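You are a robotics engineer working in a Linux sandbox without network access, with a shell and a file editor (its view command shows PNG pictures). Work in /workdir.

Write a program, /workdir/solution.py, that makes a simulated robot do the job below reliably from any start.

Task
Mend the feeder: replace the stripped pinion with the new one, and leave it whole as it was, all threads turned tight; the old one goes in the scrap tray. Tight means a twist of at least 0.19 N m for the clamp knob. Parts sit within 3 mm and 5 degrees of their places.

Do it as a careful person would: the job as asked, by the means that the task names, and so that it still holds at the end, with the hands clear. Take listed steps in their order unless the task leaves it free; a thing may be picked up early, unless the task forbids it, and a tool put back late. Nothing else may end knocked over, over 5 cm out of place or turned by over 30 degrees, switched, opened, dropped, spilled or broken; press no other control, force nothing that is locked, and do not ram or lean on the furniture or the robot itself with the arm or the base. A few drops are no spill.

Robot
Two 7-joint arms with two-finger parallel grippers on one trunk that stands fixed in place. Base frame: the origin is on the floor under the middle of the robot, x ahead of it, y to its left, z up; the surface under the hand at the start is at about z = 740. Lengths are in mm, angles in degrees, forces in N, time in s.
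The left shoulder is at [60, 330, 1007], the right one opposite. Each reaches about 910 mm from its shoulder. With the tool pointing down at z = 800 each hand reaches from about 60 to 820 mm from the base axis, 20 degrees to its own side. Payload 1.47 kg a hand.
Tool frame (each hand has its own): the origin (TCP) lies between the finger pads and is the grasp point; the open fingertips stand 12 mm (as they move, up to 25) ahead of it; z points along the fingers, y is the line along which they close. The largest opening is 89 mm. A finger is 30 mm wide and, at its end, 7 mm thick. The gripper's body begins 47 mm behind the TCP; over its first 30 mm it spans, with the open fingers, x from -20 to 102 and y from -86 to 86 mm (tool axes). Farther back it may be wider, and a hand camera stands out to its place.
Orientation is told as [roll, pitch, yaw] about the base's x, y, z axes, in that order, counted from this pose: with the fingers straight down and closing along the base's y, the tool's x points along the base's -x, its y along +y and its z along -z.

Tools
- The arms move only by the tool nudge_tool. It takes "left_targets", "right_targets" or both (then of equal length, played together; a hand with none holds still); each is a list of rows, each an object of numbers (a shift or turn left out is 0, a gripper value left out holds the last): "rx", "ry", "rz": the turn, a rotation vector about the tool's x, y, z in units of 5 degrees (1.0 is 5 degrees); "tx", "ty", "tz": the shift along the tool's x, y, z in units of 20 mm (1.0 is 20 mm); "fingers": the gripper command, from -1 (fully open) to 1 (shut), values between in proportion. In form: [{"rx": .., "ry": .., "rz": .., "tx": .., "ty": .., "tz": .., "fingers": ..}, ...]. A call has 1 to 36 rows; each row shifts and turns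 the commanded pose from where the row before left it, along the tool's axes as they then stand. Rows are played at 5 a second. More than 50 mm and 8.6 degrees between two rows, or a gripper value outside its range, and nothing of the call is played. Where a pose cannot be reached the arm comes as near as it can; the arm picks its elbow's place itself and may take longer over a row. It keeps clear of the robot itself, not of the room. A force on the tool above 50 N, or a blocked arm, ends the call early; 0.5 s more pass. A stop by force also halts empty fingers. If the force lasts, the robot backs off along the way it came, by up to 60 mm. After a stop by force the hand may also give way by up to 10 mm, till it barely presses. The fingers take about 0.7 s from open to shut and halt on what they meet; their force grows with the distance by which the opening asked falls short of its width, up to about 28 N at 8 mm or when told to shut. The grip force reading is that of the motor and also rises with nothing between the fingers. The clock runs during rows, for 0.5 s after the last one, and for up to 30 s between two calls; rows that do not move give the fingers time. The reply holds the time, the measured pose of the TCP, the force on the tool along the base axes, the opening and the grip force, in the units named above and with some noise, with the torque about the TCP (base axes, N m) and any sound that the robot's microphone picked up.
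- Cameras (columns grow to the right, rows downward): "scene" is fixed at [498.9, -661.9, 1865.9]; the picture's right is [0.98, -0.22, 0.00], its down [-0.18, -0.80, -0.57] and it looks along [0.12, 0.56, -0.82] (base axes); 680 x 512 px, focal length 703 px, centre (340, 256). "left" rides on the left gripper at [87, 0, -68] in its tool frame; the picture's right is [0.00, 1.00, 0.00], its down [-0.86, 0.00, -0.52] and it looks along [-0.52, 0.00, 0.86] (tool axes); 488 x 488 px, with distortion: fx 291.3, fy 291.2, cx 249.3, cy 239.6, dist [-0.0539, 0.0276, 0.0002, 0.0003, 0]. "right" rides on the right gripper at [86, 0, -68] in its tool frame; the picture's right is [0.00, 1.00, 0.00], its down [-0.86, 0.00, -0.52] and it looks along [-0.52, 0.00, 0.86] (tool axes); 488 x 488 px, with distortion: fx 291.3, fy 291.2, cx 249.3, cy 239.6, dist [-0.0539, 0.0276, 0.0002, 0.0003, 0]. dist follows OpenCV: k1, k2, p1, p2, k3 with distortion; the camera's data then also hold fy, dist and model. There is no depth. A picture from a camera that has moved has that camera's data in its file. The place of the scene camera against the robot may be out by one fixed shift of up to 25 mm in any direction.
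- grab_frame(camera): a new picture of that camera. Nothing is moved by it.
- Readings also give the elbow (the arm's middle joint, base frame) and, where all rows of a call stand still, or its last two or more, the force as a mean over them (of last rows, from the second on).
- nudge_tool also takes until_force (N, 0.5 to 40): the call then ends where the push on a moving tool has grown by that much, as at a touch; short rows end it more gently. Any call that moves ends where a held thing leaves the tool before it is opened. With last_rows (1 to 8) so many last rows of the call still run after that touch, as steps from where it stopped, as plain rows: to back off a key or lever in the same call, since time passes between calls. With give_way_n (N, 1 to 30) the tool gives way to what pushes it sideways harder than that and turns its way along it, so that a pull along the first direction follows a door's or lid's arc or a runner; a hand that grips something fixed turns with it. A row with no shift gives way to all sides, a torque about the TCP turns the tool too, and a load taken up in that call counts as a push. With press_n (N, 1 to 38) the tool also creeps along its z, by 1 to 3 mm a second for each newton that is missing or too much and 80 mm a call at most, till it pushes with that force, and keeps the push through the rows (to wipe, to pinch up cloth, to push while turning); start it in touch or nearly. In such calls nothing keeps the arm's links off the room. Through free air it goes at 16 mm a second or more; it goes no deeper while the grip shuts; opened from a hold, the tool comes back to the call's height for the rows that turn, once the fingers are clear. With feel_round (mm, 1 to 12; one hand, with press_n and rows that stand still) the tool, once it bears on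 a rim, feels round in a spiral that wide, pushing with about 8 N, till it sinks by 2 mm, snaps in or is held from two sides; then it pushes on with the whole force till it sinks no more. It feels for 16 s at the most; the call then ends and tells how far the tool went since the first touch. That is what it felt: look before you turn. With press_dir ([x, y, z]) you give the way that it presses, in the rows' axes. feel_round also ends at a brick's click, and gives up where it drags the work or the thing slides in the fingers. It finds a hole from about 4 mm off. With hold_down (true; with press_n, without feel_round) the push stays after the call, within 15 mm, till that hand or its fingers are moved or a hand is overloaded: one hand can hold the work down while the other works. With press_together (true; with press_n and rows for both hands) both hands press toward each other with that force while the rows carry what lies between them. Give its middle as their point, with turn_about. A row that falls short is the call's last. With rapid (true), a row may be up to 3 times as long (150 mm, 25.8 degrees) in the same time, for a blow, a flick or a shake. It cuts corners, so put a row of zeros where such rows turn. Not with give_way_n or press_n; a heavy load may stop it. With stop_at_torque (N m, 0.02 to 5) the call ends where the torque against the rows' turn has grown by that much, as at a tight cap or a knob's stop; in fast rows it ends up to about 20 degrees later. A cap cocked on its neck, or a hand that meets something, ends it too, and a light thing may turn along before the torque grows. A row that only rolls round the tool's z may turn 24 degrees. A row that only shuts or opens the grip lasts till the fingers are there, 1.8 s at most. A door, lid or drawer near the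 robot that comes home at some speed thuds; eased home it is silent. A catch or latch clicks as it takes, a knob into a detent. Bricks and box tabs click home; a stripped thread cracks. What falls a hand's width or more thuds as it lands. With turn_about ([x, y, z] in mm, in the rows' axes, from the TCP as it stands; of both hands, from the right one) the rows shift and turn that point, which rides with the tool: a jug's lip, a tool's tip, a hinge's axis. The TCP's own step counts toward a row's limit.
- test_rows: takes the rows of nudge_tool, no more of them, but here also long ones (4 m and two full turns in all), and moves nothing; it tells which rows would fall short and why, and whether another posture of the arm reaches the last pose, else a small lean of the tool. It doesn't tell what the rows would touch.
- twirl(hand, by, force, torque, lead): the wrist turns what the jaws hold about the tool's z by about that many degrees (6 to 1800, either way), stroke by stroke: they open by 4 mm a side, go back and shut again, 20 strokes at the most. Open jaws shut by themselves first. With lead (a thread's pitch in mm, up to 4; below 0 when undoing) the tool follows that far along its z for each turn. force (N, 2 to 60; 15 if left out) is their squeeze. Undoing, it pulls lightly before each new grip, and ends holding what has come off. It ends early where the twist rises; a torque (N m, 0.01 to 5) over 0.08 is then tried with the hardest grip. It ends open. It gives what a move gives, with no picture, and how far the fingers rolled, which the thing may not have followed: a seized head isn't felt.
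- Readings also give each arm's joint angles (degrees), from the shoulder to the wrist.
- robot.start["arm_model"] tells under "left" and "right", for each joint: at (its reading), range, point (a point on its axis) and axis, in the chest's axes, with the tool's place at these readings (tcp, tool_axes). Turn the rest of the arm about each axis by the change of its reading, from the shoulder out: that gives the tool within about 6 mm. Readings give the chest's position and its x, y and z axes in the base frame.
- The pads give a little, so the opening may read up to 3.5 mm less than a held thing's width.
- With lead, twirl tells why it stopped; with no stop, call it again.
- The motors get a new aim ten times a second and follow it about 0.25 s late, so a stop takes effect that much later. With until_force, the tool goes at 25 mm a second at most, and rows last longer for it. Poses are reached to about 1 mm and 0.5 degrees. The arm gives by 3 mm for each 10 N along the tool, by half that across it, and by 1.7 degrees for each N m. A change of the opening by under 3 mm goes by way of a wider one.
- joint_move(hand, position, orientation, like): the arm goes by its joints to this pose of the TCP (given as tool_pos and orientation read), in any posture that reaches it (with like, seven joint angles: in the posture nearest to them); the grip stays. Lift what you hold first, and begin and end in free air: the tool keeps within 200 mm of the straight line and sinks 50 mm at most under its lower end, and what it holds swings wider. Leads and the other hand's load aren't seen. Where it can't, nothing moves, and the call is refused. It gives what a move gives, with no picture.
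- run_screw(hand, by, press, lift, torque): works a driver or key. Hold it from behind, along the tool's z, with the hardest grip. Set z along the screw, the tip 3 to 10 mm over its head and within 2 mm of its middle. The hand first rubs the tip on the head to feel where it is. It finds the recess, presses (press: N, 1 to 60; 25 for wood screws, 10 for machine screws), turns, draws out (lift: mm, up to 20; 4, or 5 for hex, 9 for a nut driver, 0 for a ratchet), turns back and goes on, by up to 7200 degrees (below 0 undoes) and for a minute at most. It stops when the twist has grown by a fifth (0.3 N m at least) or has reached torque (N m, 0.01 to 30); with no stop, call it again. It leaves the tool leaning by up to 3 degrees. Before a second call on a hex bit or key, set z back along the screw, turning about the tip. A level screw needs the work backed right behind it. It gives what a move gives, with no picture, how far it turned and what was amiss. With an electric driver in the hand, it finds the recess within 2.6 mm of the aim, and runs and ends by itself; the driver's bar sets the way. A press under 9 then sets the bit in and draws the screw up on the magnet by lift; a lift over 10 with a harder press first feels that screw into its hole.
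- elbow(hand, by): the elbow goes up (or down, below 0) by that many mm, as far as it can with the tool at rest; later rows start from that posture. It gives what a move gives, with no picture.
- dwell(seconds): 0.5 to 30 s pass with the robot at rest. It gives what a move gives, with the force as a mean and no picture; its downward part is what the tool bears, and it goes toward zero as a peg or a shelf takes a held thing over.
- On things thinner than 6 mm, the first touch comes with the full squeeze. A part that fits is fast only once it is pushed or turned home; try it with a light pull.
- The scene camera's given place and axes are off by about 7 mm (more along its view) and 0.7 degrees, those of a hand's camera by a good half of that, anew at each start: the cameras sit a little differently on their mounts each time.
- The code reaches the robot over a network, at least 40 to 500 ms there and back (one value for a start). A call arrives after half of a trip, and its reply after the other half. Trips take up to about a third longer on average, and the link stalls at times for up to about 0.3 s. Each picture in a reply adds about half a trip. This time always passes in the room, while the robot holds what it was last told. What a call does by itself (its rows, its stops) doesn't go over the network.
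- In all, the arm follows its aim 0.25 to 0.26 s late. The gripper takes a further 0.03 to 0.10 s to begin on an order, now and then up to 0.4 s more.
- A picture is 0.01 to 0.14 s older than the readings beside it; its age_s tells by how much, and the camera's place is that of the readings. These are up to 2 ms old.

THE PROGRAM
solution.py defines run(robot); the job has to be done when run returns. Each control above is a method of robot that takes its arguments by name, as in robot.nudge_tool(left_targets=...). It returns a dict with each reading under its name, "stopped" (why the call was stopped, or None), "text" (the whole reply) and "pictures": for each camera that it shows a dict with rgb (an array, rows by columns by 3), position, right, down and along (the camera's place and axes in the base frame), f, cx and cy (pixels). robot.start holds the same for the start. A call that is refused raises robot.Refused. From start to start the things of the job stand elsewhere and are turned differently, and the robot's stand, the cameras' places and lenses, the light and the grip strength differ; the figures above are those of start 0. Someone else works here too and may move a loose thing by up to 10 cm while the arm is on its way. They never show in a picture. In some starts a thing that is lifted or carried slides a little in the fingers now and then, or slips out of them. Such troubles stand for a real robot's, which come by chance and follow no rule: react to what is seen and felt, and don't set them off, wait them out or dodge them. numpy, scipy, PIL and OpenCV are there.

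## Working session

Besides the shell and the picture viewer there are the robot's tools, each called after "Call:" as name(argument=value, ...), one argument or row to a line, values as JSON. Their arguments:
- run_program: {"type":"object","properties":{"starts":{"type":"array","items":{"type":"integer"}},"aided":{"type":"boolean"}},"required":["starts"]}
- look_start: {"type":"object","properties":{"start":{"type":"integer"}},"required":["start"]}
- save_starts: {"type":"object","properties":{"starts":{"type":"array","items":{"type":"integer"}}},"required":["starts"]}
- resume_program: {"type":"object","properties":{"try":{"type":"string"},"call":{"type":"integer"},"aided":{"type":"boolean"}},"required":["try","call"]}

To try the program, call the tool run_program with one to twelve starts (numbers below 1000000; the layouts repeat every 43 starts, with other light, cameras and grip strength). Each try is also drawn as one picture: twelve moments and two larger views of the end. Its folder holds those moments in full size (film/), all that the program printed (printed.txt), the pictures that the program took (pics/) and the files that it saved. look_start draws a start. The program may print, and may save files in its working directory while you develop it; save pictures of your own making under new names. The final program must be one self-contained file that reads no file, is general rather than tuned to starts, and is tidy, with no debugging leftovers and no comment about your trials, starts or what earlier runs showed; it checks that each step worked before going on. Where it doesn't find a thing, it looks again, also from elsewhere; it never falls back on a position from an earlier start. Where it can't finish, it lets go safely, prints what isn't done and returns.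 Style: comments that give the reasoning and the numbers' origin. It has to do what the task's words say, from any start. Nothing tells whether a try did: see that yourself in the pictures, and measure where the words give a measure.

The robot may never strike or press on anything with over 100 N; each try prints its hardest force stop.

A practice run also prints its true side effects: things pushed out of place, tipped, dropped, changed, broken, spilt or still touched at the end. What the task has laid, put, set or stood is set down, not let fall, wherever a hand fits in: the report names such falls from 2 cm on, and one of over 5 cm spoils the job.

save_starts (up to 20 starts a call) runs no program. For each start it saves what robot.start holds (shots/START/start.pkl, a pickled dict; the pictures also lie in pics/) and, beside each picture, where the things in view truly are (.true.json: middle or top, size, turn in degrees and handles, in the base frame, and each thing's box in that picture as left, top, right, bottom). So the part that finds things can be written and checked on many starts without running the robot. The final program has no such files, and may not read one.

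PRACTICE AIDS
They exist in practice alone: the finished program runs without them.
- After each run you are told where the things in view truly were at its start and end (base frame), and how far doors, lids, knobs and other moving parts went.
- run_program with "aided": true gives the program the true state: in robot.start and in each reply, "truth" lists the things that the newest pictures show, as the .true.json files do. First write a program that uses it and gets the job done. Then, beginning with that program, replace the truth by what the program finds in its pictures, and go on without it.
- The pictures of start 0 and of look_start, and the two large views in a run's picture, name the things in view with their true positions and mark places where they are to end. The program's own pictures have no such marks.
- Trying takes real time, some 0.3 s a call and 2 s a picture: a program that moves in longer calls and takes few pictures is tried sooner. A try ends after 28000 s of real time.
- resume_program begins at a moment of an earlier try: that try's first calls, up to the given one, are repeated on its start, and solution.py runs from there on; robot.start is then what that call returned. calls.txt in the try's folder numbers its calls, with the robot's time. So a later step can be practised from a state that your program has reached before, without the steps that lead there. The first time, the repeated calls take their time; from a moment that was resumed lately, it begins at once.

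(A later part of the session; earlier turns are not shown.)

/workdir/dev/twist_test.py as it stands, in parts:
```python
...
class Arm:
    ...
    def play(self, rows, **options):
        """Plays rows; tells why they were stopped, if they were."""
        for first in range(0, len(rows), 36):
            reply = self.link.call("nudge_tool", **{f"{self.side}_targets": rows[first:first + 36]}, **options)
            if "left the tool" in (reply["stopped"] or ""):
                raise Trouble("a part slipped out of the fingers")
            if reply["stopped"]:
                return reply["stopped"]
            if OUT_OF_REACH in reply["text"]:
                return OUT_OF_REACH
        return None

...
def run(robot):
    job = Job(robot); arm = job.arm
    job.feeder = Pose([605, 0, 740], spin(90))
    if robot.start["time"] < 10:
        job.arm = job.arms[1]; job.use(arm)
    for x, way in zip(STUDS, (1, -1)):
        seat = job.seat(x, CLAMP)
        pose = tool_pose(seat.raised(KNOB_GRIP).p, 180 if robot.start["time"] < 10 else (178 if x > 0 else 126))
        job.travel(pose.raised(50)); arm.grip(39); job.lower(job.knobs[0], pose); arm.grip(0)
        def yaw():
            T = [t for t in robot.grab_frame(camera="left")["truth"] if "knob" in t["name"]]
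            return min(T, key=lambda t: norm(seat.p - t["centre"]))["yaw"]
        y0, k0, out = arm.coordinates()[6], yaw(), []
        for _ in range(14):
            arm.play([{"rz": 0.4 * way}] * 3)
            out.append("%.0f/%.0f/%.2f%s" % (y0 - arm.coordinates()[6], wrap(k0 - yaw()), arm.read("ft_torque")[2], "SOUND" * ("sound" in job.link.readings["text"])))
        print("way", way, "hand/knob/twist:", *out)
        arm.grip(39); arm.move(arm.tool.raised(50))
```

Call:
run_program(
  starts=[136,137,138,139,140,141,142,143,144,145],
  aided=false,
)

```text
start 136: the program ran to its end; ended at 1149 s after 282 calls; force stops 0; side effects: none; picture: runs/039_start136/film.png
truly, at the start (base frame, mm): new pinion middle [437.0, -86.0, 753.0], turned 99.0 degrees; gear bridge middle [605.0, -50.0, 836.0], turned -90.0 degrees; clamp knob middle [605.0, 16.0, 843.0], turned -90.0 degrees; clamp knob middle [605.0, -116.0, 843.0], turned -90.0 degrees; stripped pinion middle [605.0, -20.0, 811.0], turned -90.0 degrees; scrap tray top [543.0, -251.0, 744.0], turned -73.0 degrees; scrap tray middle [543.0, -251.0, 755.0], turned -73.0 degrees
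truly, at the end (base frame, mm): new pinion middle [605.0, -20.0, 811.0], turned 90.0 degrees; gear bridge middle [606.0, -49.0, 836.0], turned -90.0 degrees; clamp knob middle [605.0, 16.0, 843.0], turned -126.0 degrees; clamp knob middle [605.0, -116.0, 843.0], turned 92.0 degrees; stripped pinion middle [543.0, -251.0, 757.0], turned -90.0 degrees; scrap tray top [543.0, -251.0, 744.0], turned -73.0 degrees; terminal block middle [555.0, 405.0, 751.0], turned -94.0 degrees; yellow relay middle [555.0, 345.0, 753.0], turned -84.0 degrees; terminal block middle [555.0, 460.0, 751.0], turned -85.0 degrees; scrap tray middle [543.0, -251.0, 755.0], turned -73.0 degrees; clip packet middle [635.0, -510.0, 751.0], turned -1.0 degrees
The feeder is mended.

start 137: the program ran to its end; ended at 1194 s after 323 calls; force stops 0; side effects: none; picture: runs/039_start137/film.png
truly, at the start (base frame, mm): new pinion middle [738.0, 117.0, 753.0], turned 46.0 degrees; gear bridge middle [655.0, 50.0, 836.0], turned -90.0 degrees; clamp knob middle [655.0, 116.0, 843.0], turned -90.0 degrees; clamp knob middle [655.0, -16.0, 843.0], turned -90.0 degrees; stripped pinion middle [655.0, 80.0, 811.0], turned -90.0 degrees; scrap tray top [677.0, -160.0, 744.0], turned -121.0 degrees; yellow relay middle [605.0, 445.0, 753.0], turned -84.0 degrees; pad packet middle [725.0, 310.0, 751.0], turned -101.0 degrees
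truly, at the end (base frame, mm): new pinion middle [655.0, 80.0, 811.0], turned 30.0 degrees; gear bridge middle [655.0, 49.0, 836.0], turned -90.0 degrees; clamp knob middle [655.0, 116.0, 843.0], turned -130.0 degrees; clamp knob middle [655.0, -16.0, 843.0], turned -19.0 degrees; stripped pinion middle [676.0, -159.0, 757.0], turned -90.0 degrees; scrap tray top [677.0, -160.0, 744.0], turned -121.0 degrees; yellow relay middle [605.0, 445.0, 753.0], turned -84.0 degrees; terminal block middle [605.0, 505.0, 751.0], turned -94.0 degrees; terminal block middle [605.0, 560.0, 751.0], turned -85.0 degrees
The feeder is mended.

start 138: the program ran to its end; ended at 1228 s after 367 calls; force stops 0; side effects: none; picture: runs/039_start138/film.png
truly, at the start (base frame, mm): new pinion middle [737.0, -170.0, 753.0], turned 31.0 degrees; gear bridge middle [605.0, -100.0, 836.0], turned -90.0 degrees; clamp knob middle [605.0, -34.0, 843.0], turned -90.0 degrees; clamp knob middle [605.0, -166.0, 843.0], turned -90.0 degrees; stripped pinion middle [605.0, -70.0, 811.0], turned -90.0 degrees; scrap tray top [620.0, -304.0, 744.0], turned -102.0 degrees; scrap tray middle [620.0, -304.0, 755.0], turned -102.0 degrees; clip packet middle [635.0, -560.0, 751.0], turned -1.0 degrees; yellow relay middle [555.0, 295.0, 753.0], turned -84.0 degrees; pad packet middle [675.0, 160.0, 751.0], turned -101.0 degrees
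truly, at the end (base frame, mm): new pinion middle [605.0, -70.0, 811.0], turned -30.0 degrees; gear bridge middle [605.0, -99.0, 836.0], turned -90.0 degrees; clamp knob middle [605.0, -34.0, 843.0], turned -58.0 degrees; clamp knob middle [605.0, -166.0, 843.0], turned -21.0 degrees; stripped pinion middle [620.0, -303.0, 757.0], turned -90.0 degrees; scrap tray top [620.0, -304.0, 744.0], turned -102.0 degrees; terminal block middle [555.0, 410.0, 751.0], turned -85.0 degrees; terminal block middle [555.0, 355.0, 751.0], turned -94.0 degrees; yellow relay middle [555.0, 295.0, 753.0], turned -84.0 degrees; scrap tray middle [620.0, -304.0, 755.0], turned -102.0 degrees; clip packet middle [635.0, -560.0, 751.0], turned -1.0 degrees
Trying again: a part slipped out of the fingers.
The feeder is mended.

start 139: the program ran to its end; ended at 1029 s after 240 calls; force stops 0; side effects: none; picture: runs/039_start139/film.png
truly, at the start (base frame, mm): new pinion middle [533.0, 83.0, 753.0], turned -13.0 degrees; gear bridge middle [655.0, 50.0, 836.0], turned -90.0 degrees; clamp knob middle [655.0, 116.0, 843.0], turned -90.0 degrees; clamp knob middle [655.0, -16.0, 843.0], turned -90.0 degrees; stripped pinion middle [655.0, 80.0, 811.0], turned -90.0 degrees; scrap tray top [604.0, -107.0, 744.0], turned -102.0 degrees; scrap tray middle [604.0, -107.0, 755.0], turned -102.0 degrees; yellow relay middle [605.0, 445.0, 753.0], turned -84.0 degrees; pad packet middle [725.0, 310.0, 751.0], turned -100.0 degrees
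truly, at the end (base frame, mm): new pinion middle [655.0, 80.0, 811.0], turned -30.0 degrees; gear bridge middle [656.0, 50.0, 836.0], turned -90.0 degrees; clamp knob middle [655.0, 116.0, 843.0], turned -123.0 degrees; clamp knob middle [655.0, -16.0, 843.0], turned -23.0 degrees; stripped pinion middle [603.0, -108.0, 757.0], turned -90.0 degrees; scrap tray top [604.0, -107.0, 744.0], turned -102.0 degrees; yellow relay middle [605.0, 445.0, 753.0], turned -84.0 degrees; terminal block middle [605.0, 505.0, 751.0], turned -94.0 degrees; terminal block middle [605.0, 560.0, 751.0], turned -85.0 degrees
The feeder is mended.

start 140: the program ran to its end; ended at 1141 s after 293 calls; force stops 0; side effects: none; picture: runs/039_start140/film.png
truly, at the start (base frame, mm): new pinion middle [762.0, -96.0, 753.0], turned -154.0 degrees; gear bridge middle [655.0, 50.0, 836.0], turned -90.0 degrees; clamp knob middle [655.0, 116.0, 843.0], turned -90.0 degrees; clamp knob middle [655.0, -16.0, 843.0], turned -90.0 degrees; stripped pinion middle [655.0, 80.0, 811.0], turned -90.0 degrees; scrap tray top [556.0, -137.0, 744.0], turned -116.0 degrees; scrap tray middle [556.0, -137.0, 755.0], turned -116.0 degrees; yellow relay middle [605.0, 445.0, 753.0], turned -84.0 degrees
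truly, at the end (base frame, mm): new pinion middle [655.0, 80.0, 811.0], turned -150.0 degrees; gear bridge middle [656.0, 50.0, 836.0], turned -90.0 degrees; clamp knob middle [655.0, 116.0, 843.0], turned -125.0 degrees; clamp knob middle [655.0, -16.0, 843.0], turned -20.0 degrees; stripped pinion middle [556.0, -136.0, 757.0], turned -90.0 degrees; scrap tray top [556.0, -137.0, 744.0], turned -116.0 degrees; yellow relay middle [605.0, 445.0, 753.0], turned -84.0 degrees; terminal block middle [605.0, 505.0, 751.0], turned -94.0 degrees; terminal block middle [605.0, 560.0, 751.0], turned -85.0 degrees; scrap tray middle [556.0, -137.0, 755.0], turned -116.0 degrees
The feeder is mended.

start 141: the program ran to its end; ended at 1185 s after 285 calls; force stops 0; side effects: none; picture: runs/039_start141/film.png
truly, at the start (base frame, mm): new pinion middle [639.0, 179.0, 753.0], turned -48.0 degrees; gear bridge middle [655.0, 50.0, 836.0], turned -90.0 degrees; clamp knob middle [655.0, 116.0, 843.0], turned -90.0 degrees; clamp knob middle [655.0, -16.0, 843.0], turned -90.0 degrees; stripped pinion middle [655.0, 80.0, 811.0], turned -90.0 degrees; scrap tray top [658.0, -156.0, 744.0], turned -112.0 degrees; scrap tray middle [658.0, -156.0, 755.0], turned -112.0 degrees; yellow relay middle [605.0, 445.0, 753.0], turned -84.0 degrees
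truly, at the end (base frame, mm): new pinion middle [655.0, 80.0, 811.0], turned -90.0 degrees; gear bridge middle [655.0, 50.0, 836.0], turned -90.0 degrees; clamp knob middle [655.0, 116.0, 843.0], turned -123.0 degrees; clamp knob middle [655.0, -16.0, 843.0], turned -23.0 degrees; stripped pinion middle [659.0, -155.0, 757.0], turned -90.0 degrees; scrap tray top [658.0, -156.0, 744.0], turned -112.0 degrees; yellow relay middle [605.0, 445.0, 753.0], turned -84.0 degrees; terminal block middle [605.0, 505.0, 751.0], turned -94.0 degrees; terminal block middle [605.0, 560.0, 751.0], turned -85.0 degrees
The feeder is mended.

start 142: the program ran to its end; ended at 1152 s after 279 calls; force stops 0; side effects: none; picture: runs/039_start142/film.png
truly, at the start (base frame, mm): new pinion middle [457.0, -46.0, 753.0], turned -176.0 degrees; gear bridge middle [605.0, 0.0, 836.0], turned -90.0 degrees; clamp knob middle [605.0, 66.0, 843.0], turned -90.0 degrees; clamp knob middle [605.0, -66.0, 843.0], turned -90.0 degrees; stripped pinion middle [605.0, 30.0, 811.0], turned -90.0 degrees; scrap tray top [562.0, -235.0, 744.0], turned -123.0 degrees; pad packet middle [675.0, 260.0, 751.0], turned -100.0 degrees; scrap tray middle [562.0, -235.0, 755.0], turned -123.0 degrees; yellow relay middle [555.0, 395.0, 753.0], turned -84.0 degrees; leaflet middle [796.0, -62.0, 873.0], turned -92.0 degrees; terminal block middle [555.0, 455.0, 751.0], turned -94.0 degrees
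truly, at the end (base frame, mm): new pinion middle [605.0, 30.0, 811.0], turned -150.0 degrees; gear bridge middle [606.0, 0.0, 836.0], turned -90.0 degrees; clamp knob middle [605.0, 66.0, 843.0], turned -128.0 degrees; clamp knob middle [605.0, -66.0, 843.0], turned -57.0 degrees; stripped pinion middle [562.0, -235.0, 757.0], turned -90.0 degrees; scrap tray top [562.0, -235.0, 744.0], turned -123.0 degrees; yellow relay middle [555.0, 395.0, 753.0], turned -84.0 degrees; scrap tray middle [562.0, -235.0, 755.0], turned -123.0 degrees; clip packet middle [635.0, -460.0, 751.0], turned -1.0 degrees
Trying again: the gear bridge is no longer where it was.
The feeder is mended.

start 143: the program ran to its end; ended at 1132 s after 321 calls; force stops 0; side effects: none; picture: runs/039_start143/film.png
truly, at the start (base frame, mm): new pinion middle [727.0, 186.0, 753.0], turned 131.0 degrees; gear bridge middle [655.0, 100.0, 836.0], turned -90.0 degrees; clamp knob middle [655.0, 166.0, 843.0], turned -90.0 degrees; clamp knob middle [655.0, 34.0, 843.0], turned -90.0 degrees; stripped pinion middle [655.0, 130.0, 811.0], turned -90.0 degrees; scrap tray top [526.0, -34.0, 744.0], turned -96.0 degrees; scrap tray middle [526.0, -34.0, 755.0], turned -96.0 degrees
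truly, at the end (base frame, mm): new pinion middle [655.0, 130.0, 811.0], turned 150.0 degrees; gear bridge middle [655.0, 99.0, 836.0], turned -90.0 degrees; clamp knob middle [655.0, 166.0, 843.0], turned -124.0 degrees; clamp knob middle [655.0, 34.0, 843.0], turned -122.0 degrees; stripped pinion middle [527.0, -33.0, 757.0], turned -90.0 degrees; scrap tray top [526.0, -34.0, 744.0], turned -96.0 degrees; yellow relay middle [605.0, 495.0, 753.0], turned -84.0 degrees; terminal block middle [605.0, 555.0, 751.0], turned -94.0 degrees
Trying again: the new pinion is no longer where it was.
The feeder is mended.

start 144: the program ran to its end; ended at 1147 s after 324 calls; force stops 0; side effects: none; picture: runs/039_start144/film.png
truly, at the start (base frame, mm): new pinion middle [427.0, 146.0, 753.0], turned 95.0 degrees; gear bridge middle [655.0, -50.0, 836.0], turned -90.0 degrees; clamp knob middle [655.0, 16.0, 843.0], turned -90.0 degrees; clamp knob middle [655.0, -116.0, 843.0], turned -90.0 degrees; stripped pinion middle [655.0, -20.0, 811.0], turned -90.0 degrees; scrap tray top [515.0, -122.0, 744.0], turned -92.0 degrees; scrap tray middle [515.0, -122.0, 755.0], turned -92.0 degrees
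truly, at the end (base frame, mm): new pinion middle [655.0, -20.0, 811.0], turned 90.0 degrees; gear bridge middle [655.0, -49.0, 836.0], turned -90.0 degrees; clamp knob middle [655.0, 16.0, 843.0], turned -123.0 degrees; clamp knob middle [655.0, -116.0, 843.0], turned -30.0 degrees; stripped pinion middle [516.0, -122.0, 757.0], turned -90.0 degrees; scrap tray top [515.0, -122.0, 744.0], turned -92.0 degrees; terminal block middle [605.0, 405.0, 751.0], turned -94.0 degrees; yellow relay middle [605.0, 345.0, 753.0], turned -84.0 degrees; terminal block middle [605.0, 460.0, 751.0], turned -85.0 degrees; scrap tray middle [515.0, -122.0, 755.0], turned -92.0 degrees
Trying again: a part slipped out of the fingers.
The feeder is mended.

start 145: the program ran to its end; ended at 1142 s after 315 calls; force stops 0; side effects: none; picture: runs/039_start145/film.png
truly, at the start (base frame, mm): new pinion middle [714.0, 59.0, 753.0], turned -150.0 degrees; gear bridge middle [605.0, 100.0, 836.0], turned -90.0 degrees; clamp knob middle [605.0, 166.0, 843.0], turned -90.0 degrees; clamp knob middle [605.0, 34.0, 843.0], turned -90.0 degrees; stripped pinion middle [605.0, 130.0, 811.0], turned -90.0 degrees; scrap tray top [632.0, -102.0, 744.0], turned -99.0 degrees; scrap tray middle [632.0, -102.0, 755.0], turned -99.0 degrees; clip packet middle [635.0, -360.0, 751.0], turned -1.0 degrees
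truly, at the end (base frame, mm): new pinion middle [605.0, 130.0, 811.0], turned -90.0 degrees; gear bridge middle [605.0, 100.0, 836.0], turned -90.0 degrees; clamp knob middle [605.0, 166.0, 843.0], turned -122.0 degrees; clamp knob middle [605.0, 34.0, 843.0], turned -124.0 degrees; stripped pinion middle [631.0, -103.0, 757.0], turned -90.0 degrees; scrap tray top [632.0, -102.0, 744.0], turned -99.0 degrees; clip packet middle [635.0, -360.0, 751.0], turned -1.0 degrees
The feeder is mended.
```

```bash
cd /workdir && tail -n 42 runs/039_start136/calls.txt | tr '\n' ';' | sed 's/nudge_tool/n/g'; sed -e 's/Pose(\[605, 0, 740\]/Pose([605, -50, 740]/' -e 's/zip(STUDS, (1, -1))/zip(STUDS[1:], (1,))/' -e 's/(178 if x > 0 else 126)/212/' dev/twist_test.py > solution.py
```

```text
241 854.2 s n;242 894.0 s twirl;243 929.8 s twirl;244 930.8 s n;245 932.6 s n;246 934.0 s dwell;247 934.2 s grab_frame;248 941.1 s n;249 945.7 s n;250 947.2 s n;251 948.6 s dwell;252 948.9 s grab_frame;253 951.1 s n;254 952.7 s n;255 953.9 s n;256 955.1 s n;257 961.1 s n;258 962.3 s dwell;259 962.7 s grab_frame;260 964.3 s n;261 965.3 s n;262 966.3 s n;263 967.9 s n;264 974.4 s n;265 977.1 s n;266 978.3 s n;267 1016.6 s twirl;268 1017.5 s n;269 1055.3 s twirl;270 1056.3 s n;271 1095.0 s twirl;272 1096.0 s n;273 1132.9 s twirl;274 1133.9 s n;275 1135.7 s n;276 1137.0 s dwell;277 1137.3 s grab_frame;278 1140.5 s n;279 1141.9 s n;280 1143.2 s dwell;281 1143.5 s grab_frame;282 1148.8 s n;
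```

Call:
resume_program(
  try="039_start136",
  call=282,
  aided=true,
)

```text
start 136: the program ran to its end; ended at 1193 s after 38 calls; force stops 0; side effects: none; picture: runs/040_start136/film.png
truly, at the start (base frame, mm): new pinion middle [437.0, -86.0, 753.0], turned 99.0 degrees; gear bridge middle [605.0, -50.0, 836.0], turned -90.0 degrees; clamp knob middle [605.0, 16.0, 843.0], turned -90.0 degrees; clamp knob middle [605.0, -116.0, 843.0], turned -90.0 degrees; stripped pinion middle [605.0, -20.0, 811.0], turned -90.0 degrees; scrap tray top [543.0, -251.0, 744.0], turned -73.0 degrees; scrap tray middle [543.0, -251.0, 755.0], turned -73.0 degrees
truly, at the end (base frame, mm): new pinion middle [605.0, -20.0, 811.0], turned 90.0 degrees; gear bridge middle [606.0, -49.0, 836.0], turned -90.0 degrees; clamp knob middle [605.0, 16.0, 843.0], turned -126.0 degrees; clamp knob middle [605.0, -116.0, 843.0], turned 87.0 degrees; stripped pinion middle [543.0, -251.0, 757.0], turned -90.0 degrees; scrap tray top [543.0, -251.0, 744.0], turned -73.0 degrees; leaflet middle [772.0, -118.0, 873.0], turned -87.0 degrees; scrap tray middle [543.0, -251.0, 755.0], turned -73.0 degrees; pad packet middle [675.0, 210.0, 751.0], turned -100.0 degrees; clip packet middle [635.0, -510.0, 751.0], turned -1.0 degrees
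way 1 hand/knob/twist: 6/0/0.19 11/0/0.21 17/1/0.47 23/2/0.38 29/2/0.34 35/3/0.31 41/3/0.28 47/3/0.11 53/3/0.36 59/4/0.44 65/4/0.40 71/5/0.32 77/5/0.27 84/5/0.16
```

```bash
cd /workdir && cp dev/solution_034.py solution.py && cmp solution.py runs/039_start136/solution.py && echo "final file restored"
```

```text
final file restored
```

```bash
cd /workdir && python3 -m py_compile solution.py && cmp solution.py runs/039_start145/solution.py && echo "same file as the last tries" && grep -n -i "truth\|open(\|pickle\|imwrite\|debug\|trial\|practice\|todo\|note(\|audit" solution.py; grep -n "^import\|^from\|print(" solution.py; awk 'length>120' solution.py | wc -l; for d in 034 035 039; do grep -H Trying runs/${d}_*/printed.txt; done | sed 's/runs\/..._//; s/.printed.txt//'
```

```text
same file as the last tries
9:import contextlib
10:import itertools
11:import re
13:import cv2
14:import numpy as np
15:from scipy.ndimage import maximum_filter1d
16:from scipy.optimize import least_squares
17:from scipy.spatial.transform import Rotation
1367:                print(f"Trying again: {trouble}.")
1612:        print("The feeder is mended.")
1614:        print(f"Stopped because {trouble}. Not done: {'; '.join(step[0] for step in steps)}.")
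1618:            print(f"The hand may not be clear: {further}.")
0
start113:Trying again: the new pinion is no longer where it was.
start120:Trying again: a part slipped out of the fingers.
start128:Trying again: a part slipped out of the fingers.
start130:Trying again: a part slipped out of the fingers.
start132:Trying again: a part slipped out of the fingers.
start132:Trying again: a part slipped out of the fingers.
start138:Trying again: a part slipped out of the fingers.
start142:Trying again: the gear bridge is no longer where it was.
start143:Trying again: the new pinion is no longer where it was.
start144:Trying again: a part slipped out of the fingers.
```

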